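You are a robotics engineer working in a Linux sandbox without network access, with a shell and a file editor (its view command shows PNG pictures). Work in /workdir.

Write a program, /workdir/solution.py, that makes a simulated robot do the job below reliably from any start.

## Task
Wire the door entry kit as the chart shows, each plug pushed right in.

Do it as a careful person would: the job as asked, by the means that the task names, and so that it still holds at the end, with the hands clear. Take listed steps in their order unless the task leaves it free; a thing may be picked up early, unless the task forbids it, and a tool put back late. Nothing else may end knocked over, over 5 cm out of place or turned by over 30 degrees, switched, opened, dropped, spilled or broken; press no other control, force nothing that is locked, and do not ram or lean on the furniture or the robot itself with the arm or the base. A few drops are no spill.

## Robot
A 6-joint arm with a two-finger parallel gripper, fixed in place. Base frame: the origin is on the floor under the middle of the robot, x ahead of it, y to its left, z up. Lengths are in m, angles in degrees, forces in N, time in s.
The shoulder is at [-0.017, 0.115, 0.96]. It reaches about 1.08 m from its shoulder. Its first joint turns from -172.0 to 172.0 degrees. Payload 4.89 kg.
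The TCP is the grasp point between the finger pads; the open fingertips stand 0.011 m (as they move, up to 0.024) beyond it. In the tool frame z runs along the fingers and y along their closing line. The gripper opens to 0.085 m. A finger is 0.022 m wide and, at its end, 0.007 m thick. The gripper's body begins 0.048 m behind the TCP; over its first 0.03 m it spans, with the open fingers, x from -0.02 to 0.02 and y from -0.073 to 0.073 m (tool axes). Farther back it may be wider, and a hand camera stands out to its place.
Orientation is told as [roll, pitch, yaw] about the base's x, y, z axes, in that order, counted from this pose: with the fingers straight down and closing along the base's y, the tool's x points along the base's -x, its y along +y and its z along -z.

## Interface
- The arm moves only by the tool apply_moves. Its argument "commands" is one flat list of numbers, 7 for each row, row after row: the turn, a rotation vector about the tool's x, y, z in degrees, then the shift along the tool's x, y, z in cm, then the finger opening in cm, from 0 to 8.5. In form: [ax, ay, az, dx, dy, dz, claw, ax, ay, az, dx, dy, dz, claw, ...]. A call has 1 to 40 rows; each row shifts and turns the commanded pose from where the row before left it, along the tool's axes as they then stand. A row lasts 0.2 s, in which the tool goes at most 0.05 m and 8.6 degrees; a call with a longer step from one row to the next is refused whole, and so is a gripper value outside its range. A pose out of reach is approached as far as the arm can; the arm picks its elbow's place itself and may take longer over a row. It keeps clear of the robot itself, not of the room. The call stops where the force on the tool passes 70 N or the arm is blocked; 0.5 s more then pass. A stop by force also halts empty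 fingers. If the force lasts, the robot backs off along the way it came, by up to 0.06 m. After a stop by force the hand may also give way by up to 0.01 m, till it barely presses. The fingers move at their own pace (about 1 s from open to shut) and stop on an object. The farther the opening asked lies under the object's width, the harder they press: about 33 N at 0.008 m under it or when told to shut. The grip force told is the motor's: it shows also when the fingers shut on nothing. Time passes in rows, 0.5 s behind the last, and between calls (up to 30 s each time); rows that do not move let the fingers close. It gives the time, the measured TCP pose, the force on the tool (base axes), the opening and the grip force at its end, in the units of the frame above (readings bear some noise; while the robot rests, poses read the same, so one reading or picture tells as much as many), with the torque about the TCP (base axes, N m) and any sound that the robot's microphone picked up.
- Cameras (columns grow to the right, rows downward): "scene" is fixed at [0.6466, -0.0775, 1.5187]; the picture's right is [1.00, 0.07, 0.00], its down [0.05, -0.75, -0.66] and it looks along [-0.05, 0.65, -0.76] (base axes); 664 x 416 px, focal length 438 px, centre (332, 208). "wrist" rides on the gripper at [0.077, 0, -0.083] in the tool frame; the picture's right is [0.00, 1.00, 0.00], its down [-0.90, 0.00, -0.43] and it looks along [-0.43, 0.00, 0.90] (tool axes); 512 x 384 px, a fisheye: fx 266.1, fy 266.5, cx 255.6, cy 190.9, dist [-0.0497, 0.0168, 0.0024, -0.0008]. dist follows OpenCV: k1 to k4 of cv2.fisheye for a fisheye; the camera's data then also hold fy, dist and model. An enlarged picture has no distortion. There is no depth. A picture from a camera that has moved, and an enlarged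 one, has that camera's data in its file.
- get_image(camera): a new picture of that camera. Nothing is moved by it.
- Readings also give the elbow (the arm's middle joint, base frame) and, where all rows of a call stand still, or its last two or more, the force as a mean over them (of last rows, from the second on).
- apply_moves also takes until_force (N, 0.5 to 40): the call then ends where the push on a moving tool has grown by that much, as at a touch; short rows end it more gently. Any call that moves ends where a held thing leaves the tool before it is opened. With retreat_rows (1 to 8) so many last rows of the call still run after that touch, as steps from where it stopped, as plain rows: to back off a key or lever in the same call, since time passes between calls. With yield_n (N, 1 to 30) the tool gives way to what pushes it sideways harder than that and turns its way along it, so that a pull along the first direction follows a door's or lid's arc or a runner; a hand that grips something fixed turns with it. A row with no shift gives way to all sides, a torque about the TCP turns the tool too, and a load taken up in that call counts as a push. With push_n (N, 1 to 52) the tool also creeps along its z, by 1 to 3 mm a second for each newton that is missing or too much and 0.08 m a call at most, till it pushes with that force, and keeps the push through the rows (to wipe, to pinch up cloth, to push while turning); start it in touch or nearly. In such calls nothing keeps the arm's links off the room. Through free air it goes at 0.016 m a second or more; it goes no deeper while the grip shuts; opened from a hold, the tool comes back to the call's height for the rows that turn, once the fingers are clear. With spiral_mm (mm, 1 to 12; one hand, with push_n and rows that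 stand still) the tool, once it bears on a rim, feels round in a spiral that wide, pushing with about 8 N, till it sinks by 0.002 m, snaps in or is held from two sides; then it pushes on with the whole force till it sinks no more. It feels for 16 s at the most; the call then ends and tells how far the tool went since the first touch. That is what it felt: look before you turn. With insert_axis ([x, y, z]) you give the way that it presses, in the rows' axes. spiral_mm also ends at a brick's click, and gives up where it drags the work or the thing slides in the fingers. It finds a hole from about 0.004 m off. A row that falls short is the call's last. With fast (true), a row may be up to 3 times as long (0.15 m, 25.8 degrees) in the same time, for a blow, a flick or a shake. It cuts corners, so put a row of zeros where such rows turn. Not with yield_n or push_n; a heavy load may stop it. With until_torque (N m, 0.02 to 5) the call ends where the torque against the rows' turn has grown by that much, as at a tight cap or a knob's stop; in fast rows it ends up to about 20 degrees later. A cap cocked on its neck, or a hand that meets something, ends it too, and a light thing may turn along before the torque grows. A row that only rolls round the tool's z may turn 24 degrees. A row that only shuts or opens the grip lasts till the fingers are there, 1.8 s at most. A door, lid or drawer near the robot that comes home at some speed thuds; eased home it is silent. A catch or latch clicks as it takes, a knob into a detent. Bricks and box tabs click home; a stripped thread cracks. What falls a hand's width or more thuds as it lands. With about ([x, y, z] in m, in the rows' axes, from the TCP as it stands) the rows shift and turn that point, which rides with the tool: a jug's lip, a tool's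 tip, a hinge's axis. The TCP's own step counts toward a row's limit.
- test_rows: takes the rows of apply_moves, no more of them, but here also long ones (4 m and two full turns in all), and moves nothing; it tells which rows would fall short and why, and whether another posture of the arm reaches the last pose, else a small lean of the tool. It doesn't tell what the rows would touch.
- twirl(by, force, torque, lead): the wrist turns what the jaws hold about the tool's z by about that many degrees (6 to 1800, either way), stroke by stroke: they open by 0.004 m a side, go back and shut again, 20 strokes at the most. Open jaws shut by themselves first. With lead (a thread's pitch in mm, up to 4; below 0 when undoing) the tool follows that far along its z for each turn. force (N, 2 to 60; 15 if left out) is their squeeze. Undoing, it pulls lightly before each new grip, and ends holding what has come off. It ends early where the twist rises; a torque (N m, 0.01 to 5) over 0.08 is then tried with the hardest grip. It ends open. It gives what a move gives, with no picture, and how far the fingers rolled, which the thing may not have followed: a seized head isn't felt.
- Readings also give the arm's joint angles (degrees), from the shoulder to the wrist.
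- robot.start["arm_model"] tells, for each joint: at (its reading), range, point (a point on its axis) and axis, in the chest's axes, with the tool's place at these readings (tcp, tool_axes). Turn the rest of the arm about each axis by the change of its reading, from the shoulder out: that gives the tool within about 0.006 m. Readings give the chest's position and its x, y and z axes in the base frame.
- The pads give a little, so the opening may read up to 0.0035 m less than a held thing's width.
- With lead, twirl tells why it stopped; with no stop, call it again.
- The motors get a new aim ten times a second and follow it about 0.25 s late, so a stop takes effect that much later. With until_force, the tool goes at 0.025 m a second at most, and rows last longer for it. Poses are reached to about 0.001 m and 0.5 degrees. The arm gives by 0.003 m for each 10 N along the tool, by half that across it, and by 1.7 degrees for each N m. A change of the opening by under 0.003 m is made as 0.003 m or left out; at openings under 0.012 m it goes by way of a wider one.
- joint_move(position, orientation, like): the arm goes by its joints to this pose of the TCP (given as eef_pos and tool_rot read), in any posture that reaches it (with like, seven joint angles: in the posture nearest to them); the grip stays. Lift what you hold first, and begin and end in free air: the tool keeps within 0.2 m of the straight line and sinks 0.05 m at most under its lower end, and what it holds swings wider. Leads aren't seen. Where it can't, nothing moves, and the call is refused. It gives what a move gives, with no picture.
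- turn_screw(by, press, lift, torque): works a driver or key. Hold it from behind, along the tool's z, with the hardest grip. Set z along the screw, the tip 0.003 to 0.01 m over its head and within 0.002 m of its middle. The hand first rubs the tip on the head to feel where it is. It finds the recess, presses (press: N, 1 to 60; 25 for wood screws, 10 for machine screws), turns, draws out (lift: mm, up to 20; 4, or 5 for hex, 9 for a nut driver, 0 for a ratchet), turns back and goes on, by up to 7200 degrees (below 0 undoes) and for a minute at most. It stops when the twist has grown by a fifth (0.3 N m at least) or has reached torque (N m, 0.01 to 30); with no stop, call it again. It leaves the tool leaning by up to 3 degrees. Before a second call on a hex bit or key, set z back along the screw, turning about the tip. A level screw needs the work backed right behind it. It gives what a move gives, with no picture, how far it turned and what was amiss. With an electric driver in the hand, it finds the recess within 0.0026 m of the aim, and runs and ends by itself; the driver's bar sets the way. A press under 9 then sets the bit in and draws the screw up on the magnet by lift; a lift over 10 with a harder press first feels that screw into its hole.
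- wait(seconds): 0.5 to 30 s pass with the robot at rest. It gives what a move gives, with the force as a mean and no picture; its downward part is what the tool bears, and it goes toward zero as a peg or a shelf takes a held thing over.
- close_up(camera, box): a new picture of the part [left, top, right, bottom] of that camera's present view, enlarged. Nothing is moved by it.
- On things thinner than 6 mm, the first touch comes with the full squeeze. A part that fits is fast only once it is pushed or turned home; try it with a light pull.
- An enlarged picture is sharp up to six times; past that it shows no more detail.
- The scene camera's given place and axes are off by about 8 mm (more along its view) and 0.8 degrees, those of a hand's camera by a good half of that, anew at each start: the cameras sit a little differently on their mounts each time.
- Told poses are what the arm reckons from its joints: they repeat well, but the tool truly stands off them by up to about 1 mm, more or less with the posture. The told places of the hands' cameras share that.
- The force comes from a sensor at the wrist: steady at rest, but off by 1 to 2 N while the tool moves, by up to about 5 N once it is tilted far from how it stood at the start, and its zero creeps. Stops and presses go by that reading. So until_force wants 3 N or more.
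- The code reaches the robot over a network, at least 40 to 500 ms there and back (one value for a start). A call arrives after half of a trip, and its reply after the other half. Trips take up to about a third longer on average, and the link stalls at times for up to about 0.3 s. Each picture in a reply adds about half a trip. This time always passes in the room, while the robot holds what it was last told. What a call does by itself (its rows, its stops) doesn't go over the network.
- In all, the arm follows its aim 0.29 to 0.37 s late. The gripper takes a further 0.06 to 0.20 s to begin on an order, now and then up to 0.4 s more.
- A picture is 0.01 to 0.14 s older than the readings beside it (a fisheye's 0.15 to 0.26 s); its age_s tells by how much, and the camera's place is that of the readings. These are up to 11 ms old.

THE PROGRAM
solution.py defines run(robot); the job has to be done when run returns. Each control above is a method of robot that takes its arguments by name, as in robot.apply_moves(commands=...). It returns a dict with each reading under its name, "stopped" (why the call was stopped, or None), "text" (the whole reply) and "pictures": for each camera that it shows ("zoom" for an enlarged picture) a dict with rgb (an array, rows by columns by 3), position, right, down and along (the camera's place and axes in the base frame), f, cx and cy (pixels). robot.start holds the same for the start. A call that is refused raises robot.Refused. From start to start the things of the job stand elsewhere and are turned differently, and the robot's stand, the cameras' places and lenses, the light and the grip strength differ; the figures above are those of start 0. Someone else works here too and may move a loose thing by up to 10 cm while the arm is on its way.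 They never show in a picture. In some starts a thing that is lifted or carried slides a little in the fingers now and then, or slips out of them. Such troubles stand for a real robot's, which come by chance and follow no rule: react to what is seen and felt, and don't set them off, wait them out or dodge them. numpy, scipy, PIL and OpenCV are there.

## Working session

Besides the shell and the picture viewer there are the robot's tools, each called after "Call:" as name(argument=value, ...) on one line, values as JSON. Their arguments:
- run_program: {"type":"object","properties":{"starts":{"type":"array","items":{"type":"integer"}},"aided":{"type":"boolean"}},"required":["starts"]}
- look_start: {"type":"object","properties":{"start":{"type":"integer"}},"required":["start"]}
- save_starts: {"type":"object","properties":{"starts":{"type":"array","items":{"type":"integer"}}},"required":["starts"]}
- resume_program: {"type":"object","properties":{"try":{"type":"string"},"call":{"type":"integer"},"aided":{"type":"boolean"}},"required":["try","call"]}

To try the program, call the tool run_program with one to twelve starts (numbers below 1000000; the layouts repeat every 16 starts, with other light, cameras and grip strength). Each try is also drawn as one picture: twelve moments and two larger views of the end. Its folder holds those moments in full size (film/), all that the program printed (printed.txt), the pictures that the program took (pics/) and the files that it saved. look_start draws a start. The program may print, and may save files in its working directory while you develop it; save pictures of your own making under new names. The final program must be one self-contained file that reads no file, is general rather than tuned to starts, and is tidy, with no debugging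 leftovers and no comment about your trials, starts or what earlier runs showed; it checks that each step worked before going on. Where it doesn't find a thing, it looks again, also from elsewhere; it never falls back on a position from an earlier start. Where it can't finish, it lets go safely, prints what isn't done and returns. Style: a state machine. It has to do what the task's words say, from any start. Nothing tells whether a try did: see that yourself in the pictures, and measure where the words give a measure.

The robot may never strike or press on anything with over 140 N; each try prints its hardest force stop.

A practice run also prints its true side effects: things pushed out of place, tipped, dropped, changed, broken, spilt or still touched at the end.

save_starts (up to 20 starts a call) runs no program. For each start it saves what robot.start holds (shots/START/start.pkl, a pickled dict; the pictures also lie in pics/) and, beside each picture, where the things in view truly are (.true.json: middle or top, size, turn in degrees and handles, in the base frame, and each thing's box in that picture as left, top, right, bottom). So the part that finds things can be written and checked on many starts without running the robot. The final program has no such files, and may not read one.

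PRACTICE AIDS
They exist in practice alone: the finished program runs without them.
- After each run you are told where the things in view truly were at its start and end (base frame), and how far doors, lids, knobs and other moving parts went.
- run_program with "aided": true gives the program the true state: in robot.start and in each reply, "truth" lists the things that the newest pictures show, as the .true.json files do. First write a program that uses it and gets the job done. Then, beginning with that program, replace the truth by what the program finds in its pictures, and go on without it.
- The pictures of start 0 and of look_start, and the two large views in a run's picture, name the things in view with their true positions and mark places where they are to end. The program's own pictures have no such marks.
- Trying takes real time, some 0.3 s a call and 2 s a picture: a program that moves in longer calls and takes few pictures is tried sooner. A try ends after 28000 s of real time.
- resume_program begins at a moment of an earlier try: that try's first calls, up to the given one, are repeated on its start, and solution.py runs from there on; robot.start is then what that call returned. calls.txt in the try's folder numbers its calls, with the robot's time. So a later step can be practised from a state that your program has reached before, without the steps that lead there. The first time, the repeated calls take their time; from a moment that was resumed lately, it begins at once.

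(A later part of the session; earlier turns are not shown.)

```bash
cd /workdir && cat src/80_job.py
```

```text
# ---------------------------------------------------------------- the job

HOVER = 0.1
CARRY = 0.075
STANDOFF = 0.02
SNAG_FORCE = 5
PUSH_FORCE = 48
TRIES_PER_LEAD = 12


class Job:
    """The state machine: each state does one step, checks it and returns the next state."""

    def __init__(self, robot):
        self.robot = robot
        self.arm = Arm(robot)
        self.first_pose = self.arm.pose
        self.guess, self.looks = None, 0
        self.mount, self.white = np.zeros(6), None
        self.seated, self.pushed_again = set(), set()
        self.views, self.loose, self.above = [], {}, {}
        self.tries = dict.fromkeys(COLOURS, 0)
        self.searches = dict.fromkeys(COLOURS, 0)
        self.troubles, self.phantoms = [], []
        self.colour = self.target = self.plug = self.hold = self.seat = None
        self.around = self.way = None
        self.lean = self.misses = self.snags = 0
        self.idle, self.home = np.zeros(3), False

    # ---- looking

    def shot(self):
        picture = self.robot.get_image(camera="wrist")["pictures"]["wrist"]
        return picture, self.arm.frame @ self.arm.pose, self.arm.width

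    def labelled(self, picture, opening):
        view = View(picture, self.arm.frame, self.mount, self.arm.pose, opening)
        view.labels = label_leads(view, self.white)
        note(self, view)  #D
        return view

    def close_up(self, point, half_size):
        """An enlarged wrist picture of what lies within half_size of a point."""
        first = self.robot.start["pictures"]["wrist"]
        view = View(first, mount=self.mount)
        view.camera = self.arm.pose @ self.first_pose.inverse() @ view.camera
        half = min(170.0, half_size * first["f"] / np.linalg.norm(point - view.camera.p))
        middle = np.clip(view.project(point), half, np.array(view.rgb.shape[1::-1]) - half)
        box = [int(edge) for edge in (*(middle - half), *(middle + half))]
        picture = self.robot.close_up(camera="wrist", box=box)["pictures"]["zoom"]
        return self.labelled(picture, self.arm.width + 0.003 * (self.hold is not None))

    def see_hold(self):
        """The held plug's pose in the tool frame (None if it doesn't show there), and the picture."""
        hand, index = self.arm.pose, COLOURS.index(self.colour)
        expected = hand @ squared_up(self.hold, self.arm.width)
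        view = self.close_up(expected.outer([0.006, 0, 0]), 0.038)
        plug, match = fit_plug([view], index, expected, [0.003, 0.0005, 0.001, 0.3, 4, 0.5])
        if match < 0.8:
            for slide, pitch in itertools.product((-0.008, -0.004, 0.0, 0.004, 0.008), (-20, 0, 20)):
                guess = expected @ Pose([slide, 0, 0], turn("y", pitch))
                other, other_match = fit_plug([view], index, guess, [0.004, 0.0005, 0.003, 0.3, 12, 0.5])
                if other_match > match + 0.05:
                    plug, match = other, other_match
        log("  hold", show(expected), "d", show(expected.inverse() @ plug), round(match, 2), true(self, plug))  #D
        return (hand.inverse() @ plug if match > 0.45 else None), view

    def gap(self, colour, name):
        """How far the plug stands out of a socket, seen from above; inf if none is in it."""
        self.arm.move(self.reachable([SOCKET_X[name], -0.005, HOVER], 90), opening=0.03, rest=3)
        view = self.close_up(seat(name).outer([-0.006, 0, 0]), 0.04)
        fits = [fit_plug([view], COLOURS.index(colour), seat(name) @ Pose([-out, 0, 0], turn("x", roll)),
                         [0.006, 0.001, 0.0001, 3, 0.3, 15]) for out in (0.0, 0.005) for roll in (0, 30, -30)]
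        plug, match = max(fits, key=lambda fit: round(fit[1], 1))
        log("  gap", name, show(plug), round(match, 2), true(self, plug))  #D
        return seat(name).p[1] - plug.p[1] if match > 0.45 else np.inf

    # ---- moving

    def reachable(self, position, yaw, lean=0.0):
        """The hand at a place, leaning no more than the arm's reach asks for."""
        for swing in (0.0, 0.5, 1.0):
            for more in np.arange(lean, 36, 3.0):
                pose = Pose(position, hand_axes(yaw + swing * wrap(self.arm.bearing(position) - yaw), more))
                if self.arm.reaches(pose):
                    return pose
        return pose

    def sighting(self, target, yaw, lean, distance, slant):
        """The hand's pose that has its camera see target under slant degrees from the fingers' line."""
        sight = np.array([-np.sin(np.radians(slant)), 0, np.cos(np.radians(slant))])
        for more in np.arange(lean, 46, 2.5):
            axes = hand_axes(yaw, more)
            pose = Pose(np.asarray(target) - axes @ (CAMERA_AT + distance * sight), axes)
            if self.arm.reaches(pose):
                break
        return pose

    def rise(self, height=HOVER):
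        aim = self.arm.aim
        if aim.p[2] < height - 0.002:
            self.arm.move(aim.at_height(height), step=0.02, rest=0)

    # ---- bookkeeping

    def open_sockets(self, colour):
        return [name for name in CHART[colour] if name not in self.seated]

    def holding(self):
        return self.arm.width > 2 * BODY_HALF[1] - 0.0025

    def count_near(self, notes, colour, plug):
        return sum(noted == colour and np.linalg.norm(place - plug.p) < 0.015 for noted, place in notes)

    def take_stock(self, views, colour):
        """Notes a lead's loose plugs, and forgets any socket that turns out to be empty."""
        for name in set(CHART[colour]) & self.seated:
            body = seat(name).outer(PLUG_ON[:36] * [1, 0.5, 0.5])
            labels = np.array([view.sample(view.labels, body, smooth=False, outside=UNSEEN)
                               for view in views if abs(view.camera.p[0] - SOCKET_X[name]) < 0.2])
            if (labels == NOTHING).sum() > 10 + 3 * (labels == COLOURS.index(colour)).sum():
                log("  EMPTY", name)  #D
                self.seated.remove(name)
        self.loose.pop(colour, None)
        wanted = len(self.open_sockets(colour))
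        if wanted and self.tries[colour] < TRIES_PER_LEAD:
            plugs = [plug for plug in find_plugs(views, colour, 0.25)
                     if not any(inside_plug(seat(name).inner(plug.p), 0.005) for name in self.seated)
                     and not self.count_near(self.phantoms, colour, plug)]
            log("  ", colour, *map(show, plugs))  #D
            self.loose[colour] = plugs[:wanted]

    # ---- states

    def locate(self):
        """Finds the kit roughly: in the start's pictures, else in new ones from other places."""
        if self.looks > 6:
            return self.finish
        pictures = self.robot.start["pictures"].values()
        if self.looks:
            swing = Pose(np.zeros(3), turn("z", (0, 20, -25, 45, -50, 10, -10)[self.looks]))
            self.arm.move(self.arm.aim.at_height(self.first_pose.p[2]))
            place = swing.outer(self.first_pose.p) + 0.06 * UP
            self.arm.move(self.reachable(place, heading(place), 10), rest=3)
            pictures = [self.robot.get_image(camera=name)["pictures"][name] for name in ("scene", "wrist")]
        self.looks += 1
        self.guess = find_kit([View(picture) for picture in pictures])
        return self.locate if self.guess is None else self.confirm

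    def confirm(self):
        """Makes sure of the kit's place from above before the hand goes near."""
        for _ in range(2):
            views = []
            for x in (-0.02, 0.22):
                place = [*self.guess.outer([x, -0.1, 0])[:2], self.first_pose.p[2]]
                self.arm.move(self.reachable(place, heading(self.guess.R[:, 1]), 12), rest=3)
                views.append(View(self.shot()[0]))
            before, self.guess = self.guess, find_kit(views)
            if self.guess is None:
                break
            if np.linalg.norm(self.guess.p - before.p) < 0.05:
                return self.measure
        return self.locate

    def measure(self):
        """Looks at the sockets from several sides to fix the kit's place and the camera's mount."""
        arm = self.arm
        base, arm.frame = arm.frame, self.guess
        shots = []
        for x, *look in ((0.22, 90, 25, 0.2, 25), (0.2, 140, 20, 0.2, 28), (0.05, 40, 30, 0.2, 28),
                         (0, 90, -5, 0.2, 42), (0, 90, 38, 0.18, 12), (-0.05, 140, 30, 0.2, 28),
                         (-0.2, 40, 20, 0.2, 28), (-0.22, 90, 25, 0.2, 25)):
            arm.move(self.sighting([x, 0, SOCKET_Z], *look), rest=3)
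            if arm.reply["stopped"]:
                break
            shots.append(self.shot())
        fit = None if arm.reply["stopped"] else calibrate(shots, arm.frame)
        if fit is None:
            arm.frame = base
            return self.locate
        arm.frame, self.mount = fit
        self.white = white_point([View(picture, arm.frame, self.mount, arm.frame.inverse() @ hand, opening)
                                  for picture, hand, opening in shots])
        return self.survey

    def survey(self):
        """Looks over the whole strip in front of the kit and lists the loose plugs."""
        self.rise()
        self.views = []
        stations = np.array([-0.33, -0.165, 0.0, 0.165, 0.33])
        for x in stations if self.arm.aim.p[0] < 0 else stations[::-1]:
            self.arm.move(self.reachable([x, -0.14, 0.175], 90, -8), opening=0.085, rest=2)
            self.views.append(self.labelled(self.shot()[0], self.arm.width))
        for colour in COLOURS:
            self.take_stock(self.views, colour)
        self.above = {colour: trace_cord(self.views, colour, plugs)[1]
                      for colour, plugs in self.loose.items() if len(plugs) == 2}
        return self.choose

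    def search(self):
        """Looks for a missing plug from nearer by, and each time from another distance to the kit."""
        y = (-0.1, -0.2, -0.05, -0.28)[self.searches[self.colour] % 4]
        self.searches[self.colour] += 1
        self.phantoms = [note for note in self.phantoms if note[0] != self.colour]
        views = []
        for x in np.linspace(-0.45, 0.45, 13) * (1 if self.arm.aim.p[0] < 0 else -1):
            self.arm.move(self.reachable([x, y + 0.03, 0.135], 90), opening=0.085, rest=2)
            views.append(self.close_up(np.array([x, y, 0.0]), 0.14))
        self.take_stock(views, self.colour)
        return self.choose

    def choose(self):
        """Picks the next plug and its socket: a begun lead first, and of a lead the end that goes ahead."""
        if not self.loose:
            return self.verify
        begun = [colour for colour in self.loose if len(self.open_sockets(colour)) == 1]
        found = {colour: plugs for colour, plugs in self.loose.items() if plugs}
        self.colour = begun[0] if begun else best_order(found or self.loose, self.above)[0]
        self.tries[self.colour] += 1
        plugs = sorted(self.loose[self.colour], key=lambda plug: plug.p[0])
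        if not plugs:
            return self.search
        sockets = sorted(self.open_sockets(self.colour), key=SOCKET_X.get)
        end = -1 if np.mean([plug.p[0] for plug in plugs]) < np.mean(span(self.colour)) else 0
        if self.count_near(self.troubles, self.colour, plugs[end]) > 2:
            end = -1 - end
        entered = [pair for pair in itertools.product(plugs, sockets) if in_socket(*pair)]
        self.plug, self.target = entered[0] if entered else (plugs[end], sockets[end])
        log("CHOOSE", self.colour, self.target, show(self.plug))  #D
        return self.inspect

    def inspect(self):
        """Takes three close pictures of the plug, and plans how the fingers get to it."""
        arm = self.arm
        yaw = heading(self.plug.R[:, 0])
        facing = 90 + np.clip(wrap(yaw - 90), -60, 60)
        left = direction(facing + 90) * (1 if (arm.aim.p - self.plug.p) @ direction(facing + 90) > 0 else -1)
        views = []
        for ahead, aside in ((0.035, 0.055), (0.035, -0.055), (-0.005, 0.0)):
            place = self.plug.p + ahead * direction(facing) + aside * left
            arm.move(self.reachable([*place[:2], HOVER + 0.005], facing), opening=0.023, rest=3)
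            views.append(self.close_up(self.plug.p - 0.012 * direction(yaw), 0.085))
        plugs = [plug for plug in find_plugs(views, self.colour, 0.42) if np.linalg.norm(plug.p - self.plug.p) < 0.04
                 and not any(inside_plug(seat(name).inner(plug.p), 0.003) for name in self.seated)]
        log("  inspect", *map(show, plugs), true(self, self.plug))  #D
        if not plugs:
            self.phantoms.append((self.colour, self.plug.p))
            return self.survey
        self.plug = plugs[0]
        self.around = Surroundings(views, self.colour, self.plug, self.seated)
        cost = np.inf
        nose_up = np.degrees(np.arcsin(self.plug.R[2, 0]))
        for self.lean in np.arange(np.clip(nose_up, 0, 30), 31, 2.0):
            pinch = pinch_pose(self.around.frame, (0.0, 0.0), self.plug.p[2] - BODY_HALF[2], self.lean)
            pushing = seat(self.target).shifted([0, 0.012, 0]) @ squared_up(pinch.inverse() @ self.plug, 0).inverse()
            if all(map(arm.reaches, (pinch, pinch.at_height(HOVER), pushing, pushing.at_height(HOVER)))):
                cost, *self.way = self.around.best_way(self.lean)
                log("  way", round(cost, 1), (np.hstack(self.way) * 1000).round(1), "lean", round(self.lean, 1))  #D
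                break
        failures = self.count_near(self.troubles, self.colour, self.plug)
        self.troubles.append((self.colour, self.plug.p))
        tug_cost = self.around.cord_grip()[0] + 14
        if cost > 10: log("  tugcost", round(tug_cost, 1))  #D
        if np.isfinite(cost) and np.isfinite(tug_cost):
            return self.grasp if (cost < tug_cost) == (failures % 3 < 2) else self.tug
        return self.grasp if np.isfinite(cost) else self.tug if np.isfinite(tug_cost) else self.survey

    def grasp(self):
        """Brings the fingers round the plug, makes sure that it is still there, and grips it."""
        arm, frame = self.arm, self.around.frame
        landing, grip, opening, floor = self.way
        level = self.plug.p[2] + BODY_HALF[2] + 0.002
        places = [(landing, level), ((landing[0], 0.0), level)] if landing[1] else []
        places += [((landing[0], 0.0), floor)] + ([((grip, 0.0), floor)] if landing[0] != grip else [])
        path = [pinch_pose(frame, *place, self.lean) for place in places]
        clear = max(level, self.around.top[self.around.swept(landing, landing, -1, 0.022)].max()) + 0.006
        arm.move(path[0].at_height(HOVER), opening=opening, rest=0)
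        if not (arm.settle(pinch_pose(frame, landing, clear, self.lean), 0.001, step=0.02)
                and arm.move(*path, step=0.005, rest=2, until_force=7)):
            return self.back_off
        view = self.close_up(self.plug.p, 0.036)
        plug, match = fit_plug([view], COLOURS.index(self.colour), self.plug, [0.006, 0.003, 0.0002, 4, 1, 12])
        log("  between", show(plug), round(match, 2))  #D
        if match < 0.4:
            return self.back_off
        moved = frame.inner(plug.p)[0]
        if abs(moved) > 0.002 and not in_socket(plug, self.target):
            arm.move(arm.aim.shifted(moved * frame.R[:, 0]), step=0.005, until_force=7)
        arm.move(opening=0.0, rest=2)
        hold = arm.pose.inverse() @ plug
        widest = 0.0205 if abs(roll_in_hand(hold)) > 12 else 0.0152
        log("  grip", arm.width, arm.reply["gripper_force"], round(roll_in_hand(hold)))  #D
        if not self.holding() or arm.width > widest:
            return self.back_off
        self.hold = squared_up(hold, arm.width)
        self.misses = self.snags = 0
        if in_socket(plug, self.target):
            self.seat = (arm.pose @ self.upright_hold()).shifted([0, seat(self.target).p[1] - plug.p[1], 0])
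            self.idle = arm.force
            return self.push
        return self.lift

    def tug(self):
        """Takes the cord behind a plug that the fingers can't get at, and draws the plug out by it."""
        arm = self.arm
        _, frame, floor = self.around.cord_grip()
        facing = frame if frame.R[1, 0] > -0.5 else frame @ Pose(np.zeros(3), turn("z", 180))
        for lean in np.arange(0.0, 31, 3.0):
            pinch = pinch_pose(facing, (0.0, 0.0), floor, lean)
            if arm.reaches(pinch):
                break
        arm.settle(pinch.at_height(HOVER), 0.001, opening=0.016)
        arm.move(pinch, step=0.005, until_force=6)
        if arm.pose.p[2] > pinch.p[2] + 0.004:
            return self.back_off
        arm.move(opening=0.0, rest=2)
        log("  TUG", show(frame), floor, arm.width)  #D
        if not 0.001 < arm.width < 0.008:
            return self.back_off
        self.hold = arm.pose.inverse() @ frame.shifted(0.04 * frame.R[:, 0] + (floor + BODY_HALF[2]) * UP)
        out = pinch.shifted(0.035 * UP - 0.04 * frame.R[:, 0])
        out.p[1] = min(out.p[1], max(pinch.p[1], -0.07))
        if not arm.move(out, out.at_height(HOVER + 0.015), step=0.01, until_force=SNAG_FORCE):
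            self.snags = 2
        return self.put_down

    def lift(self):
        """Backs the plug out from under any cord, and lifts it over the other leads."""
        arm = self.arm
        out = arm.aim.shifted(0.002 * UP - self.around.way_out(*self.way[:2]) * self.around.frame.R[:, 0])
        free = arm.move(out, out.shifted((CARRY - self.plug.p[2]) * UP), step=0.01, until_force=SNAG_FORCE)
        if not self.holding():
            return self.back_off
        return self.carry if free else self.put_down

    def carry(self):
        """Carries the plug to just before its socket; after a snag, once more by a higher way."""
        arm = self.arm
        here, goal = arm.aim @ self.hold, seat(self.target)
        height = CARRY + 0.08 * self.snags
        lane = np.clip(here.p[1], -0.15, -0.1)
        start = arm.aim.shifted([0.2 * (goal.p[0] - here.p[0]), min(0.0, lane - here.p[1]), height - here.p[2]])
        path = [Pose([goal.p[0], y, z], goal.R) @ self.upright_hold().inverse()
                for y, z in ((lane, height), (-0.055, CARRY), (goal.p[1] - STANDOFF, goal.p[2]))]
        origin = arm.aim
        free = arm.move(start, *path, step=0.02, until_force=SNAG_FORCE)
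        if not self.holding():
            return self.back_off
        if free:
            return self.align
        back = origin.at_height(max(HOVER, arm.aim.p[2])).p - arm.aim.p
        arm.move(arm.aim.shifted(back * [0, 0, 1] + back * [1, 1, 0] * min(1.0, 0.05 / (np.hypot(*back[:2]) + 1e-9))),
                 step=0.01, until_force=SNAG_FORCE)
        self.snags += 1
        return self.carry if self.snags < 2 else self.put_down

    def upright_hold(self):
        """The held plug's pose in the tool frame, without the roll that a round pin doesn't mind."""
        return self.hold @ Pose(np.zeros(3), turn("x", -roll_in_hand(self.hold)))

    def align(self):
        """Looks at plug and socket together, and lines the pin up with the hole."""
        arm = self.arm
        self.seat = seat(self.target)
        arm.settle(self.seat.shifted([0, -STANDOFF, 0]) @ self.upright_hold().inverse(), 0.002, step=0.005)
        hold, view = self.see_hold()
        if not self.holding():
            return self.back_off
        if hold is None or self.misses > 4:
            return self.put_down
        self.hold = hold
        for place in spot_sockets(view, [self.target], (0.003, 0.003)).values():
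            ray = view.ray(*place)
            self.seat = self.seat.shifted(view.camera.p - ray * view.camera.p[1] / ray[1] - socket(self.target))
        log("  socket", ((self.seat.p - seat(self.target).p) * 1000).round(1))  #D
        self.seat = self.seat.shifted((0.0, 0.0015, -0.0015, 0.003, -0.003)[self.misses] * UP)
        ready = self.seat.shifted([0, -0.013, 0]) @ self.upright_hold().inverse()
        if not arm.reaches(ready.shifted([0, 0.02, 0]), 0.003) or ready.R[1, 2] < -0.3:
            return self.put_down
        arm.settle(ready, step=0.005)
        return self.enter

    def press(self, depth, idle):
        """Aims the plug at a depth past its seat. Gives how far short of the seat it stays, and the force."""
        home = self.seat @ self.upright_hold().inverse()
        self.arm.move(Pose(home.p + [0, depth, 0], self.arm.aim.R), step=0.002, rest=2)
        log("  press", depth, ((self.arm.pose.p - home.p) * 1000).round(1), (self.arm.force - idle).round(1), self.arm.reply.get("heard"))  #D
        return (home.p - self.arm.pose.p)[1], (idle - self.arm.force)[1]

    def enter(self):
        """Feeds the pin in gently; if it stays on the rim, aims anew."""
        self.idle = self.arm.force
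        short, _ = self.press(-0.003, self.idle)
        if short < 0.0076:
            return self.push
        self.misses += 1
        log("  MISS")  #D
        return self.align

    def push(self):
        """Pushes harder and harder until the plug snaps home, then eases off."""
        arm = self.arm
        for depth in np.arange(0.001, 0.02, 0.003):
            short, force = self.press(depth, self.idle)
            snapped = "snap" in str(arm.reply.get("heard"))
            if snapped or force > PUSH_FORCE or short < -0.003 or arm.reply["stopped"]:
                break
        self.press(0.0008 - short, self.idle)
        if not snapped:
            log("  NOSNAP")  #D
            hold = self.see_hold()[0]
            if hold is None or not in_socket(arm.pose @ hold, self.target):
                self.misses += 1
                return self.align
        self.home = snapped or force > PUSH_FORCE or short < -0.003
        return self.release

    def release(self):
        """Lets the plug go and looks whether it sits flush."""
        self.hold = None
        self.arm.move(opening=self.arm.width + 0.007, rest=2)
        self.rise()
        if self.gap(self.colour, self.target) < 0.003 and self.home:
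            self.seated.add(self.target)
            self.phantoms = []
            log("  SEATED", self.colour, self.target)  #D
        return self.survey

    def put_down(self):
        """Lays what the hand holds on a bare place of the table, pin toward the kit."""
        arm = self.arm
        here = arm.aim @ self.hold
        spot = free_spot(self.views, self.colour, here.p, set(CHART[self.colour]) & self.seated)
        log("  PUTDOWN", spot.round(3))  #D
        above = self.reachable([spot[0], spot[1] + self.hold.p[0], HOVER + 0.005], 90)
        away = arm.aim.shifted([0, min(0.0, -0.05 - here.p[1]), 0])
        arm.move(away, away.at_height(max(HOVER, away.p[2])), above, step=0.02, until_force=SNAG_FORCE)
        arm.move(arm.aim.at_height(FINGER_TIP + 0.004), step=0.005, until_force=SNAG_FORCE)
        return self.back_off

    def back_off(self):
        """Opens the fingers where they are, near the table, and starts over."""
        self.hold = None
        self.arm.move(opening=max(0.021, self.arm.width + 0.004), rest=2)
        return self.survey

    def verify(self):
        """Looks closely at every plug once more; one that isn't flush is done again."""
        owner = {name: colour for colour in COLOURS for name in CHART[colour]}
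        names = sorted(self.seated - self.pushed_again, key=SOCKET_X.get, reverse=bool(self.arm.aim.p[0] > 0))
        doubtful = {name for name in names if self.gap(owner[name], name) > 0.003}
        log("  DOUBTFUL", doubtful)  #D
        self.seated -= doubtful
        self.pushed_again |= doubtful
        return self.survey if doubtful else self.finish

    def finish(self):
        """Takes the hand clear and reports."""
        if self.white is not None:
            self.rise()
            self.arm.move(self.reachable([self.arm.aim.p[0] / 2, -0.2, 0.25], 90), opening=0.085)
        missing = [f"{colour} lead to {name}" for colour in COLOURS for name in self.open_sockets(colour)]
        print("Not done: " + ", ".join(missing) if missing else "All six leads are wired.")
        return None


def run(robot):
    robot = Spy(robot)  #D
    job = Job(robot)
    state = job.locate
    state = resumed(job, state)  #D
    while state is not None:
        checkpoint(job, state)  #D
        state = state()
```

```bash
cd /workdir && cat src/60_plug.py
```

```text
# ---------------------------------------------------------------- finding plugs

def boot_radius(x):
    return np.interp(x, [-PLUG_END, -BODY_HALF[0]], [0.003, 0.0045])


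def inside_plug(points, margin=0.0):
    """Which points (plug frame) lie in its body, pin, boot or first bit of cord."""
    x, radius = points[..., 0], np.hypot(points[..., 1], points[..., 2])
    thickness = np.select([x > 0, x > -PLUG_END], [PIN_RADIUS, boot_radius(x)], CORD_RADIUS)
    round_parts = (x < PLUG_END + margin) & (x > -PLUG_END - 0.012) & (radius < thickness + margin)
    return round_parts | (np.abs(points) < BODY_HALF + margin).all(axis=-1)


def plug_outline(eye, with_pin):
    """Points of a plug's outline as seen from eye, and their outward normals (plug frame)."""
    corners = box_corners([-1, 1], [-1, 1], [-1, 1]) * (BODY_HALF - BODY_ROUNDING)
    screen = np.linalg.svd(eye[None])[2]
    seen = (corners - eye) @ screen.T
    hull = cv2.convexHull((1000 * seen[:, 1:] / seen[:, :1]).astype(np.float32), returnPoints=False).ravel()
    starts, ends = corners[hull], corners[np.roll(hull, 1)]
    outward = np.cross(ends - starts, eye - starts)
    outward *= (np.sign((outward * starts).sum(axis=1)) / np.linalg.norm(outward, axis=1))[:, None]
    points, normals = [], []
    for start, end, normal, following in zip(starts, ends, outward, np.roll(outward, 1, axis=0)):
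        for share in np.linspace(0, 1, 3 + int(np.linalg.norm(end - start) / 0.0018)):
            points.append(start + share * (end - start) + BODY_ROUNDING * normal)
            normals.append(normal)
        for share in (0.25, 0.5, 0.75) if normal @ following < 0.5 else ():
            blend = normal + share * (following - normal)
            normals.append(blend / np.linalg.norm(blend))
            points.append(end + BODY_ROUNDING * normals[-1])
    sideways = np.array([0, -eye[2], eye[1]]) / np.hypot(eye[1], eye[2])
    for x, side in itertools.product(np.arange(-0.0245, -0.016, 0.001), (1, -1)):
        points.append([x, 0, 0] + side * boot_radius(x) * sideways)
        normals.append(side * sideways)
    points, normals = np.array(points), np.array(normals)
    sights = (points - eye) / np.linalg.norm(eye)
    lines = (points + 0.0012 * normals)[:, None] + sights[:, None] * np.arange(-0.03, 0.03, 0.001)[:, None]
    clear = ~(inside_plug(lines, 0.0003) & (with_pin | (lines[..., 0] < BODY_HALF[0]))).any(axis=1)
    return points[clear], normals[clear]


def outline_offsets(view, index, pose, reach):
    """How far outside a plug's modelled outline its colour ends: (points, normals, offsets, trust, seen)."""
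    points, normals = plug_outline(pose.inner(view.camera.p), index == WHITE)
    steps = np.linspace(-reach, reach, 41)
    labels = view.sample(view.labels, pose.outer(points[:, None] + normals[:, None] * steps[:, None]),
                         smooth=False, outside=UNSEEN)
    own = labels == index
    edge = np.cumsum(own - 0.5 - 0.45 * (steps > reach / 2) * np.maximum.accumulate(~own & (steps > 0), axis=1), axis=1).argmax(axis=1)
    rows = np.arange(len(edge))
    beyond = labels[rows, np.minimum(edge + 3, 40)]
    trust = (own[rows, edge] & (edge < 39)) * np.select([beyond == NOTHING, beyond == UNSEEN], [1.0, 0.0], 0.25)
    seen = (labels[:, np.abs(steps) < 0.0008] != UNSEEN).all(axis=1)
    return points, normals, steps[edge] + reach / 40, trust, seen


def fit_plug(views, index, pose, slack, reaches=(0.005, 0.004, 0.003, 0.002, 0.002)):
    """Fits a plug's pose to its outline in the views. Gives the pose and the share that matches.

    slack is how far the pose may be off: shifts (m) and turns (degrees) along its own axes.
    """
    start = pose
    stiffness = np.diag(0.0007 / np.array([*slack[:3], *np.radians(slack[3:]), 0.0003])) ** 2
    for reach in reaches:
        found = [outline_offsets(view, index, pose, reach) for view in views]
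        points, normals, offsets, trust, seen = (np.concatenate(column) for column in zip(*found))
        slopes = np.column_stack([normals, np.cross(points, normals), np.ones(len(points))])
        back = pose.inverse() @ start
        pull = stiffness @ [*back.p, *Rotation.from_matrix(back.R).as_rotvec(), 0.0]
        change = np.zeros(7)
        for scale in np.array([1.0, 0.4, 0.2, 0.15]) * reach:
            weights = trust / (1 + ((offsets - slopes @ change) / scale) ** 2)
            change = np.linalg.solve(slopes.T * weights @ slopes + stiffness, slopes.T * weights @ offsets + pull)
        pose = pose @ Pose(change[:3], Rotation.from_rotvec(change[3:6]).as_matrix())
    fit_plug.last = (change[6], points, normals, offsets - slopes @ change, trust)  #D
    matched = seen & (trust > 0) & (np.abs(offsets - slopes @ change) < 0.0008)
    return pose, matched.mean() / max(seen.mean(), 0.4)


def body_ends(view, index, pose):
    """How far ahead of where pose has them a plug's rear and front end show from behind; None if they don't."""
    cell = 0.0001
    along, across = np.arange(-0.05, 0.045, cell), np.arange(-0.0068, 0.0069, cell)
    plane = pose.outer(lattice(along, across, [0.0])[:, :, 0])
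    own = view.sample(view.labels, plane, smooth=False, outside=UNSEEN) == index
    extent = np.where(own, across, -1).max(axis=1) - np.where(own, across, 1).min(axis=1)
    body = ndimage.binary_opening(extent > 0.01, np.ones(80))
    if not body.any():
        return None
    eye = pose.inner(view.camera.p)
    points = plug_outline(eye, False)[0]
    shadows = (eye + (points - eye) * (eye[2] / (eye[2] - points[:, 2]))[:, None])[np.abs(points[:, 1]) > 0.0044, 0]
    rear = along[body.argmax()] - shadows.min()
    beside_pin = view.sample(view.rgb.astype(np.float32), plane)[:, np.abs(np.abs(across) - 0.0038) < 0.001]
    change = np.linalg.norm(ndimage.gaussian_filter1d(beside_pin.mean(axis=1), 4, axis=0, order=1), axis=1)
    offsets = along - shadows.max()
    return np.array([rear, offsets[(change * (np.abs(offsets - rear) < 0.004)).argmax()]])


def plug_pattern():
    """Points that are a plug's colour, and points around them that are not (plug frame)."""
    body = box_corners(np.linspace(-0.013, 0.013, 6), [-0.005, 0.0, 0.005], [-0.004, 0.004])
    tail = box_corners(np.arange(-0.034, -0.017, 0.0015), [0.0], [0.0])
    around = np.vstack([box_corners(np.linspace(-0.013, 0.013, 4), [-0.014, 0.014], [0.0]),
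                        box_corners([-0.032, -0.027, -0.022], [-0.008, 0.008], [0.0]),
                        box_corners([0.023, 0.029, 0.033], [-0.005, 0.005], [0.0]),
                        box_corners([0.029, 0.032, 0.035, 0.038], [-0.0015, 0.0015], [0.0])])
    return np.vstack([body, tail]), around


PLUG_ON, PLUG_OFF = plug_pattern()


def plug_scores(views, index, centres, axes):
    """How well plugs at these centres and axes explain the views, from below 0 to 1."""
    on, off = (centres[..., None, :] + points @ np.swapaxes(axes, -1, -2) for points in (PLUG_ON, PLUG_OFF))
    total, seen = 0.0, 0.0
    for view in views:
        labels = view.sample(view.labels, on, smooth=False, outside=UNSEEN)
        spill = view.sample(view.labels, off, smooth=False, outside=UNSEEN) == index
        total = total + (labels == index).mean(axis=-1) - (labels == NOTHING).mean(axis=-1) - 0.6 * spill.mean(axis=-1)
        seen = seen + 0.5 * (labels != UNSEEN).mean(axis=-1) + 0.5 * np.isin(labels, [index, NOTHING]).mean(axis=-1)
    return total / np.maximum(seen, 1.2)


def thick_spots(view, index):
    """Rays to the places where a lead's colour is too wide for a cord."""
    pixel = view.camera.p[2] / view.picture["f"]
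    mask = cv2.morphologyEx((view.labels == index).astype(np.uint8), cv2.MORPH_CLOSE, disc(0.005 / pixel))
    mask &= view.labels != NOTHING
    depth = cv2.GaussianBlur(cv2.distanceTransform(mask, cv2.DIST_L2, 5), (0, 0), view.picture["f"] / 130)
    rays = []
    while depth.max() * pixel > 0.0028 and len(rays) < 6:
        row, column = np.unravel_index(depth.argmax(), depth.shape)
        cv2.circle(depth, (int(column), int(row)), int(0.014 / pixel), 0, -1)
        ray = view.ray(column, row)
        if -ray[2] > 0.6 * np.linalg.norm(ray):
            rays.append(ray / -ray[2])
    return rays


def find_plugs(views, colour, least_score):
    """The poses of what looks like a plug of one colour in the views, best first."""
    index = COLOURS.index(colour)
    axes = turn("z", np.arange(0, 360, 10.0)[:, None])
    slides = np.array([-0.009, -0.0045, 0.0, 0.0045, 0.009])[:, None, None] * axes[:, :, 0]
    heights = np.arange(0.007, 0.062, 0.006)
    found = []
    for view in views:
        for ray in thick_spots(view, index):
            line = view.camera.p + np.outer(view.camera.p[2] - heights, ray)
            if any(score > 0.75 and np.linalg.norm(line - pose.p, axis=1).min() < 0.014 for score, pose in found):
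                continue
            near = sorted(views, key=lambda other: np.linalg.norm(other.camera.p - line[0]))[:3]
            centres = line[:, None, None] + slides
            scores = plug_scores(near, index, centres, axes) - 1.5 * centres[..., 2]
            best = np.unravel_index(scores.argmax(), scores.shape)
            if scores[best] < least_score - 0.2:
                continue
            pose, match = fit_plug(near, index, Pose(centres[best], axes[best[2]]), [0.005, 0.005, 0.004, 12, 10, 15])
            score = 0.6 * plug_scores(near, index, pose.p, pose.R) + 0.4 * match
            on_kit = pose.p[1] > -0.008 and abs(pose.p[0]) < 0.34 and pose.p[2] < UNIT_TOP + 0.004
            if score > least_score and not on_kit and pose.p[1] < 0.03:
                found.append((score, pose))
    plugs = []
    for score, pose in sorted(found, key=lambda item: -item[0]):
        if all(np.linalg.norm(pose.p - other.p) > 0.012 and not inside_plug(other.inner(pose.p), 0.003) for other in plugs):
            pose.score = score  #D
            plugs.append(pose)
    return plugs
```

```bash
cd /workdir && cat src/75_grasp.py src/70_plan.py src/65_cord.py src/50_label.py
```

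```text
# ---------------------------------------------------------------- planning a grasp

class Surroundings:
    """Height maps of what lies around a plug, in a level frame under its middle (x toward its pin)."""

    CELL = 0.00125

    def __init__(self, views, colour, plug, taken):
        self.plug = plug
        self.frame = Pose([plug.p[0], plug.p[1], 0.0], turn("z", heading(plug.R[:, 0])))
        heights = np.arange(0.002, 0.062, 0.0015)
        local = lattice(np.arange(-0.09, 0.075, self.CELL), np.arange(-0.07, 0.0701, self.CELL), heights)
        points = self.frame.outer(local)
        labels = np.array([view.sample(self.swollen(view), points, smooth=False, outside=UNSEEN) for view in views])
        colours = labels.min(axis=0)
        agree = (labels == colours).sum(axis=0)
        unseen = (labels == UNSEEN).sum(axis=0)
        solid = (colours < NOTHING) & (agree >= 2) & (agree + unseen == len(views))
        own = colours == COLOURS.index(colour)
        itself = own & (np.abs(local[..., 1]) < 0.012) & (np.abs(local[..., 0]) < PLUG_END)
        itself |= (colours == WHITE) & inside_plug(plug.inner(points), 0.004)
        solid &= ~itself
        self.x, self.y = local[:, :, 0, 0], local[:, :, 0, 1]
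        self.cord = local[solid & own & (local[..., 0] < -PLUG_END)]
        self.top = (solid * heights).max(axis=2)
        self.foreign_top = ((solid & ~own) * heights).max(axis=2)
        self.unknown = (unseen[:, :, heights < 0.02] >= len(views) - 1).mean(axis=2) > 0.5
        ground = points[:, :, 0]
        self.fixed_top = np.where((np.abs(ground[..., 0]) < 0.36) & (ground[..., 1] > -0.007), BOARD_TOP, 0.0)
        self.fixed_top[(np.abs(ground[..., 0]) < 0.338) & (ground[..., 1] > -0.001)] = UNIT_TOP
        for name in taken:
            self.fixed_top[(np.abs(ground[..., 0] - SOCKET_X[name]) < 0.008) & (ground[..., 1] > -0.032)] = UNIT_TOP
            self.fixed_top[(np.abs(ground[..., 0] - SOCKET_X[name]) < 0.004) & (ground[..., 1] > -0.052)] = UNIT_TOP

    @staticmethod
    def swollen(view):
        """The view's labels with the leads a little wider, so that the views agree on thin cords."""
        return np.where(view.labels == NOTHING, cv2.erode(view.labels, disc(view.picture["f"] / 300)), view.labels)

    def swept(self, start, end, inner, outer):
        """The cells that the fingers' strip inner < |y| < outer covers on a way along x or y."""
        (x0, y0), (x1, y1) = np.minimum(start, end), np.maximum(start, end)
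        along = (self.x > x0 - FINGER_HALF_WIDTH - 0.001) & (self.x < x1 + FINGER_HALF_WIDTH + 0.0005)
        return along & (self.y > y0 - outer) & (self.y < y1 + outer) & ~((self.y > y1 - inner) & (self.y < y0 + inner))

    def way_cost(self, landing, grip, opening, floor, lean):
        """The trouble of landing there, moving over the plug's axis, and sliding along it to the grip."""
        inner, outer = opening / 2 - 0.001, opening / 2 + FINGER_THICKNESS + 0.001
        on_axis, end = (landing[0], 0.0), (grip, 0.0)
        plug_top = self.plug.p[2] + BODY_HALF[2]
        level = plug_top + 0.002 if landing[1] else floor
        overhang = (landing[0] - np.tan(np.radians(lean)) * 0.03, landing[1])
        across = self.swept(landing, on_axis, -1, outer)
        lanes = self.swept(on_axis, end, inner, outer)
        if (self.fixed_top[across] > level).any() or (self.fixed_top[self.swept(on_axis, end, -1, outer)] > floor).any():
            return np.inf
        tall = self.top > floor + 0.002
        high = self.foreign_top > plug_top + 0.007
        cost = 1.0 * (self.top > level + 0.002)[self.swept(landing, landing, inner, outer)].sum()
        cost += 1.0 * (self.foreign_top > max(level, self.plug.p[2]) + 0.002)[self.swept(landing, landing, -1, inner)].sum()
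        cost += 0.7 * high[self.swept(landing, overhang, -1, outer + 0.003)].sum()
        cost += 0.1 * self.unknown[self.swept(landing, landing, -1, outer)].sum()
        if landing[1]:
            cost += 3 + 1.0 * (tall & ~high)[self.swept(on_axis, on_axis, inner, outer)].sum()
        cost += 0.04 * (tall & ~high)[lanes].sum()
        cost += 0.25 * (tall & ~high)[self.swept(end, end, BODY_HALF[1] + 0.001, inner)].sum()
        return cost + 80 * (abs(landing[0] - grip) + abs(landing[1]))

    def best_way(self, lean):
        """(cost, landing, grip, opening, floor) of the least troubled way to the plug.

        grip is the place along the plug, floor the height of the fingertips' lowest corner.
        """
        bottom = self.plug.p[2] - BODY_HALF[2]
        styles = [(cost_a + cost_b + cost_c, grip, opening, bottom + lift)
                  for grip, cost_a in ((-0.002, 0.0), (0.002, 0.6), (-0.007, 1.0))
                  for opening, cost_b in ((0.023, 0.0), (0.019, 0.8))
                  for lift, cost_c in ((0.0013, 0.0), (0.0052, 2.0))]
        ways = [(cost + self.way_cost((grip, 0.0), grip, *rest, lean), (grip, 0.0), grip, *rest)
                for cost, grip, *rest in styles]
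        if min(ways)[0] > 3:
            landings = [(x, 0.0) for x in np.arange(-0.066, 0.056, 0.004)]
            landings += [(x, y) for x in (-0.04, -0.025, -0.012, -0.002, 0.012)
                         for y in (-0.042, -0.034, -0.026, -0.018, -0.01, 0.01, 0.018, 0.026, 0.034, 0.042)]
            ways += [(1 + cost + self.way_cost(landing, *rest, lean), landing, *rest)
                     for landing in landings for cost, *rest in styles]
        return min(ways)

    def way_out(self, landing, grip):
        """How far the gripped plug has to back out from under cords before it is lifted."""
        nose = (self.x > min(landing[0], grip)) & (self.x < PLUG_END + 0.002) & (np.abs(self.y) < 0.009)
        over = nose & (self.foreign_top > self.plug.p[2] + 0.002)
        if landing[0] > grip or not over.any():
            return 0.0
        return PLUG_END + 0.006 - max(self.x[over].min(), grip)

    def cord_grip(self):
        """(cost, frame, floor) of the freest place to pinch the cord, x toward the plug."""
        best = (np.inf, None, 0.0)
        for spot in self.cord[::max(1, len(self.cord) // 60)]:
            piece = self.cord[np.linalg.norm((self.cord - spot)[:, :2], axis=1) < 0.012]
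            middle = piece.mean(axis=0)
            spread, axes = np.linalg.eigh((piece - middle)[:, :2].T @ (piece - middle)[:, :2] / len(piece))
            if spread[0] > 0.0024 ** 2 or spread[1] < 0.0045 ** 2 or middle[0] > -PLUG_END - 0.009:
                continue
            place = Pose(middle * [1, 1, 0], turn("z", heading(axes[:, 1] * -np.sign(axes[:, 1] @ middle[:2]))))
            cells = np.abs(place.inner(np.dstack([self.x, self.y, 0 * self.x])))
            under = (cells[..., 0] < FINGER_HALF_WIDTH + 0.002) & (cells[..., 1] < 0.009 + FINGER_THICKNESS)
            floor = max(0.0006, middle[2] - 0.008)
            cost = (self.foreign_top > floor)[under].sum() + 0.1 * self.unknown[under].sum() + 60 * np.hypot(*middle[:2])
            if cost < best[0] and self.fixed_top[under].max() < floor:
                best = (cost, self.frame @ place, floor)
        return best


def pinch_pose(frame, place, floor, lean):
    """The hand's pose with the middle of its fingertips over place and their lowest corner at floor."""
    axes = hand_axes(0.0, lean)
    tips = np.array([*place, floor + FINGER_HALF_WIDTH * abs(np.sin(np.radians(lean)))])
    return frame @ Pose(tips - axes[:, 2] * FINGER_TIP, axes)


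def roll_in_hand(hold):
    return np.degrees(np.arctan2(-hold.R[1, 2], hold.R[1, 1]))


def squared_up(hold, width):
    """A plug's pose in the tool frame once the pads have centred it; a wide grip holds it by its edges."""
    ahead = hold.R[:, 0] * [1, 0, 1]
    ahead /= np.linalg.norm(ahead)
    roll = np.degrees(np.arcsin(min(1.0, width / (2 * np.hypot(*BODY_HALF[1:]))))) - 45
    roll = np.sign(roll_in_hand(hold)) * roll if roll > 3 else 0.0
    return Pose(hold.p * [1, 0, 1], np.transpose([ahead, [0, 1, 0], np.cross(ahead, [0, 1, 0])]) @ turn("x", roll))


def free_spot(views, colour, near, tethers):
    """A bare place on the table close to near, within the cord's reach of the sockets in tethers."""
    cell = 0.002
    floor = lattice(np.arange(-0.38, 0.38, cell), np.arange(-0.26, -0.02, cell), [0.012])[:, :, 0]
    busy = np.zeros(floor.shape[:2], bool)
    for view in views:
        labels = view.sample(view.labels, floor, smooth=False, outside=UNSEEN)
        busy |= (labels < NOTHING) & (labels != COLOURS.index(colour)) & (np.abs(floor[..., 0] - view.camera.p[0]) < 0.12)
    merit = np.minimum(ndimage.distance_transform_edt(~busy) * cell, 0.035)
    merit -= 0.08 * np.linalg.norm((floor - near)[..., :2], axis=-1) + (np.abs(floor[..., 1] + 0.145) > 0.065)
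    for name in tethers:
        merit -= np.linalg.norm(floor - socket(name), axis=-1) > 0.27
    return floor[np.unravel_index(merit.argmax(), merit.shape)]


# ---------------------------------------------------------------- choosing the order

def seat(name):
    """The pose of a plug that is right in."""
    return Pose(socket(name) - [0, BODY_HALF[0], 0], turn("z", 90))


def in_socket(plug, name):
    """Whether the plug's pin is at least part way in a socket."""
    along, *across = seat(name).inner(plug.p)
    return along > -0.007 and np.hypot(*across) < 0.006 and plug.R[1, 0] > 0.95


def span(colour):
    return sorted(SOCKET_X[name] for name in CHART[colour])


def wired_loop(colour):
    """How a lead will hang, seen from above, once both plugs are in."""
    left, right = span(colour)
    radius = (right - left) / 2
    straight = BODY_HALF[0] + PLUG_END + (CORD_LENGTH - np.pi * radius) / 2
    angles = np.linspace(0, np.pi, 60)
    arc = np.column_stack([left + radius - radius * np.cos(angles), -straight - radius * np.sin(angles)])
    return np.vstack([np.linspace([left, 0], arc[0], 12), arc, np.linspace(arc[-1], [right, 0], 12)])


def hindrance(first, later, loose, above):
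    """How much wiring one lead first gets in the way of a later one."""
    loop = wired_loop(first)
    cost = 3.0 * (later in above.get(first, ()))
    gap = max(span(first)[0] - span(later)[1], span(later)[0] - span(first)[1])
    for plug in loose[later]:
        depth = cv2.pointPolygonTest((loop * 1000).astype(np.float32), tuple(plug.p[:2] * 1000), True) / 1000
        if depth > -0.005:
            cost += np.interp(gap, [-0.1, 0.0, 0.07], [1.0, 3.0, 12.0])
        if abs(depth) < 0.025:
            cost += np.interp(plug.p[1], [-0.11, -0.06], [1.0, 5.0])
    return cost


def best_order(loose, above):
    """The order of the loose leads in which they get least in each other's way."""
    costs = {pair: hindrance(*pair, loose, above) for pair in itertools.permutations(loose, 2)}
    order = min(itertools.permutations(loose), key=lambda order: sum(map(costs.get, itertools.combinations(order, 2))))
    log("order", order, {p: round(float(costs[p]), 1) for p in itertools.combinations(order, 2) if costs[p]}, {k: v for k, v in above.items() if v})  #D
    return order


# ---------------------------------------------------------------- following cords

def trace_cord(views, colour, plugs):
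    """The cord's way over the table between its plugs, and the colours of the leads that hide it."""
    index = COLOURS.index(colour)
    ends = np.array([plug.outer([-PLUG_END, 0, 0]) for plug in plugs])
    cell = 0.00125
    low = np.array([ends[:, 0].min() - 0.16, -0.42])
    floor = lattice(np.arange(low[0], ends[:, 0].max() + 0.16, cell), np.arange(low[1], 0.06, cell), [0.004])[:, :, 0]
    labels = np.full(floor.shape[:2], UNSEEN)
    for view in sorted(views, key=lambda view: abs(view.camera.p[0] - ends[:, 0].mean()))[:2]:
        labels = np.where(labels == UNSEEN, view.sample(view.labels, floor, smooth=False, outside=UNSEEN), labels)
    cost = np.select([labels == index, labels == NOTHING, labels == UNSEEN], [1.0, 25.0, 5.0], 8.0).ravel()
    number = np.arange(cost.size).reshape(labels.shape)
    pairs = [(number[1:], number[:-1], 1), (number[:, 1:], number[:, :-1], 1),
             (number[1:, 1:], number[:-1, :-1], 1.41), (number[1:, :-1], number[:-1, 1:], 1.41)]
    heads, tails = (np.concatenate([pair[k].ravel() for pair in pairs]) for k in (0, 1))
    weights = np.concatenate([length * (cost[a] + cost[b]).ravel() for a, b, length in pairs])
    first, last = number[tuple(np.clip((ends[:, :2] - low) / cell, 0, np.array(labels.shape) - 1).astype(int).T)]
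    previous = dijkstra(coo_matrix((weights, (heads, tails)), (cost.size,) * 2), False, first, True)[1]
    way = [last]
    while way[-1] != first:
        way.append(previous[way[-1]])
    crossed = np.bincount(labels.ravel()[way], minlength=len(COLOURS))
    above = {other for k, other in enumerate(COLOURS) if k != index and crossed[k] >= 2}
    return ndimage.gaussian_filter1d(floor.reshape(-1, 3)[way[::-1], :2], 5, axis=0, mode="nearest"), above


# ---------------------------------------------------------------- telling the leads by colour

WHITE = COLOURS.index("white")
NOTHING, UNSEEN = len(COLOURS), len(COLOURS) + 1

# Shares of red, green and blue after white balance.
WOOD_SHARES = np.array([0.402, 0.333, 0.265])
LEAD_SHARES = {"red": (0.605, 0.19, 0.205), "blue": (0.19, 0.30, 0.51), "green": (0.23, 0.48, 0.29),
               "yellow": (0.487, 0.395, 0.118), "orange": (0.565, 0.295, 0.14)}
# Boxes of the kit that share a lead's colour.
LOOKALIKES = [("blue", [-0.115, 0.115], [-0.002, 0.3], [0.01, 0.054]),
              ("red", [0.262, 0.338], [-0.002, 0.1], [0.01, 0.054]),
              ("white", [-0.338, -0.115], [-0.002, 0.3], [0.01, 0.054]),
              ("white", [-0.115, 0.338], [-0.002, 0.3], [0.048, 0.054]),
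              ("white", [0.115, 0.262], [-0.002, 0.3], [0.01, 0.054])]


def white_point(views):
    """The colour that the camera gives to the exit button's white case."""
    case = box_corners(SOCKET_X["EXIT"] + np.arange(-0.028, 0.029, 0.003), np.arange(0.004, 0.028, 0.003), [UNIT_TOP])
    seen = []
    for view in views:
        free = view.sample((~view.hand_mask()).astype(np.uint8), case, smooth=False) > 0
        if np.linalg.norm(view.camera.p - case[0]) < 0.3:
            seen.append(view.sample(view.rgb, case)[free])
    return np.median(np.vstack(seen), axis=0)


def disc(radius):
    size = 2 * int(round(radius)) + 1
    return cv2.getStructuringElement(cv2.MORPH_ELLIPSE, (size, size))


def label_leads(view, white):
    """For each pixel the index of the lead that shows there, NOTHING or UNSEEN."""
    zoom = np.sqrt(view.picture["f"] / 266)
    image = cv2.GaussianBlur((view.rgb / white).astype(np.float32), (0, 0), 0.6 * zoom) + 0.004
    light = image.sum(axis=2)
    shares = image / light[..., None]
    hand = view.hand_mask()

    spokes = np.array([LEAD_SHARES[colour] for colour in COLOURS[:WHITE]]) - WOOD_SHARES
    lengths = np.linalg.norm(spokes, axis=1)
    along = (shares - WOOD_SHARES) @ (spokes.T / lengths)
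    nearest = along.argmax(axis=2)
    strength = along.max(axis=2) / lengths[nearest]
    needed = np.array([0.45, 0.55, 0.5, 0.6, 0.6])[nearest]
    labels = np.where((strength > needed) & (light > 0.3), nearest, NOTHING).astype(np.uint8)

    warmth = shares[..., 0] - shares[..., 2]
    wood = ((labels == NOTHING) & (warmth > 0.08) & (light > 0.3) & ~hand).astype(np.uint8)
    window = (int(45 * zoom),) * 2
    typical = np.median(image[..., 2][wood > 0]) if wood.any() else 0.4
    ground = (cv2.blur(image[..., 2] * wood, window) + 0.02 * typical) / (cv2.blur(wood.astype(np.float32), window) + 0.02)
    cold = np.isin(labels, [COLOURS.index("blue"), COLOURS.index("green")]).astype(np.uint8)
    fringe = cv2.dilate(cold, disc(2 * zoom)) > 0
    pale = (labels == NOTHING) & (warmth < 0.058) & (image[..., 2] > ground * np.where(fringe, 1.45, 0.85))
    pale = cv2.morphologyEx(pale.astype(np.uint8), cv2.MORPH_OPEN, np.ones((int(2 * zoom),) * 2, np.uint8))
    bright = (pale & (image[..., 2] > 1.35 * ground)).astype(np.uint8)
    labels[(pale & cv2.dilate(bright, disc(8 * zoom ** 2))) > 0] = WHITE

    table = np.zeros_like(wood)
    _, parts, stats, _ = cv2.connectedComponentsWithStats(cv2.erode(wood, disc(3)))
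    large = np.isin(parts, 1 + np.flatnonzero(stats[1:, cv2.CC_STAT_AREA] > 600)).astype(np.uint8)
    if large.any():
        cv2.fillConvexPoly(table, cv2.convexHull(cv2.findNonZero(large)), 1)
    if view.picture.get("model") == "fisheye":
        labels[(cv2.dilate(table, disc(2)) == 0) & (labels == WHITE)] = UNSEEN
    for colour, (left, right), depth, height in LOOKALIKES:
        cuts = np.linspace(left, right, int((right - left) / 0.04) + 2)
        slices = [box_corners(pair, depth, height) for pair in zip(cuts, cuts[1:])]
        labels[view.cover(slices) & (labels == COLOURS.index(colour))] = UNSEEN
    lowest = cv2.erode(labels, disc(2.6 * zoom))
    highest = cv2.dilate(np.where(labels < NOTHING, labels, 0).astype(np.uint8), disc(2.6 * zoom))
    seams = (labels == NOTHING) & (lowest < highest)
    labels[seams | hand | (light < 0.06)] = UNSEEN
    return labels
```

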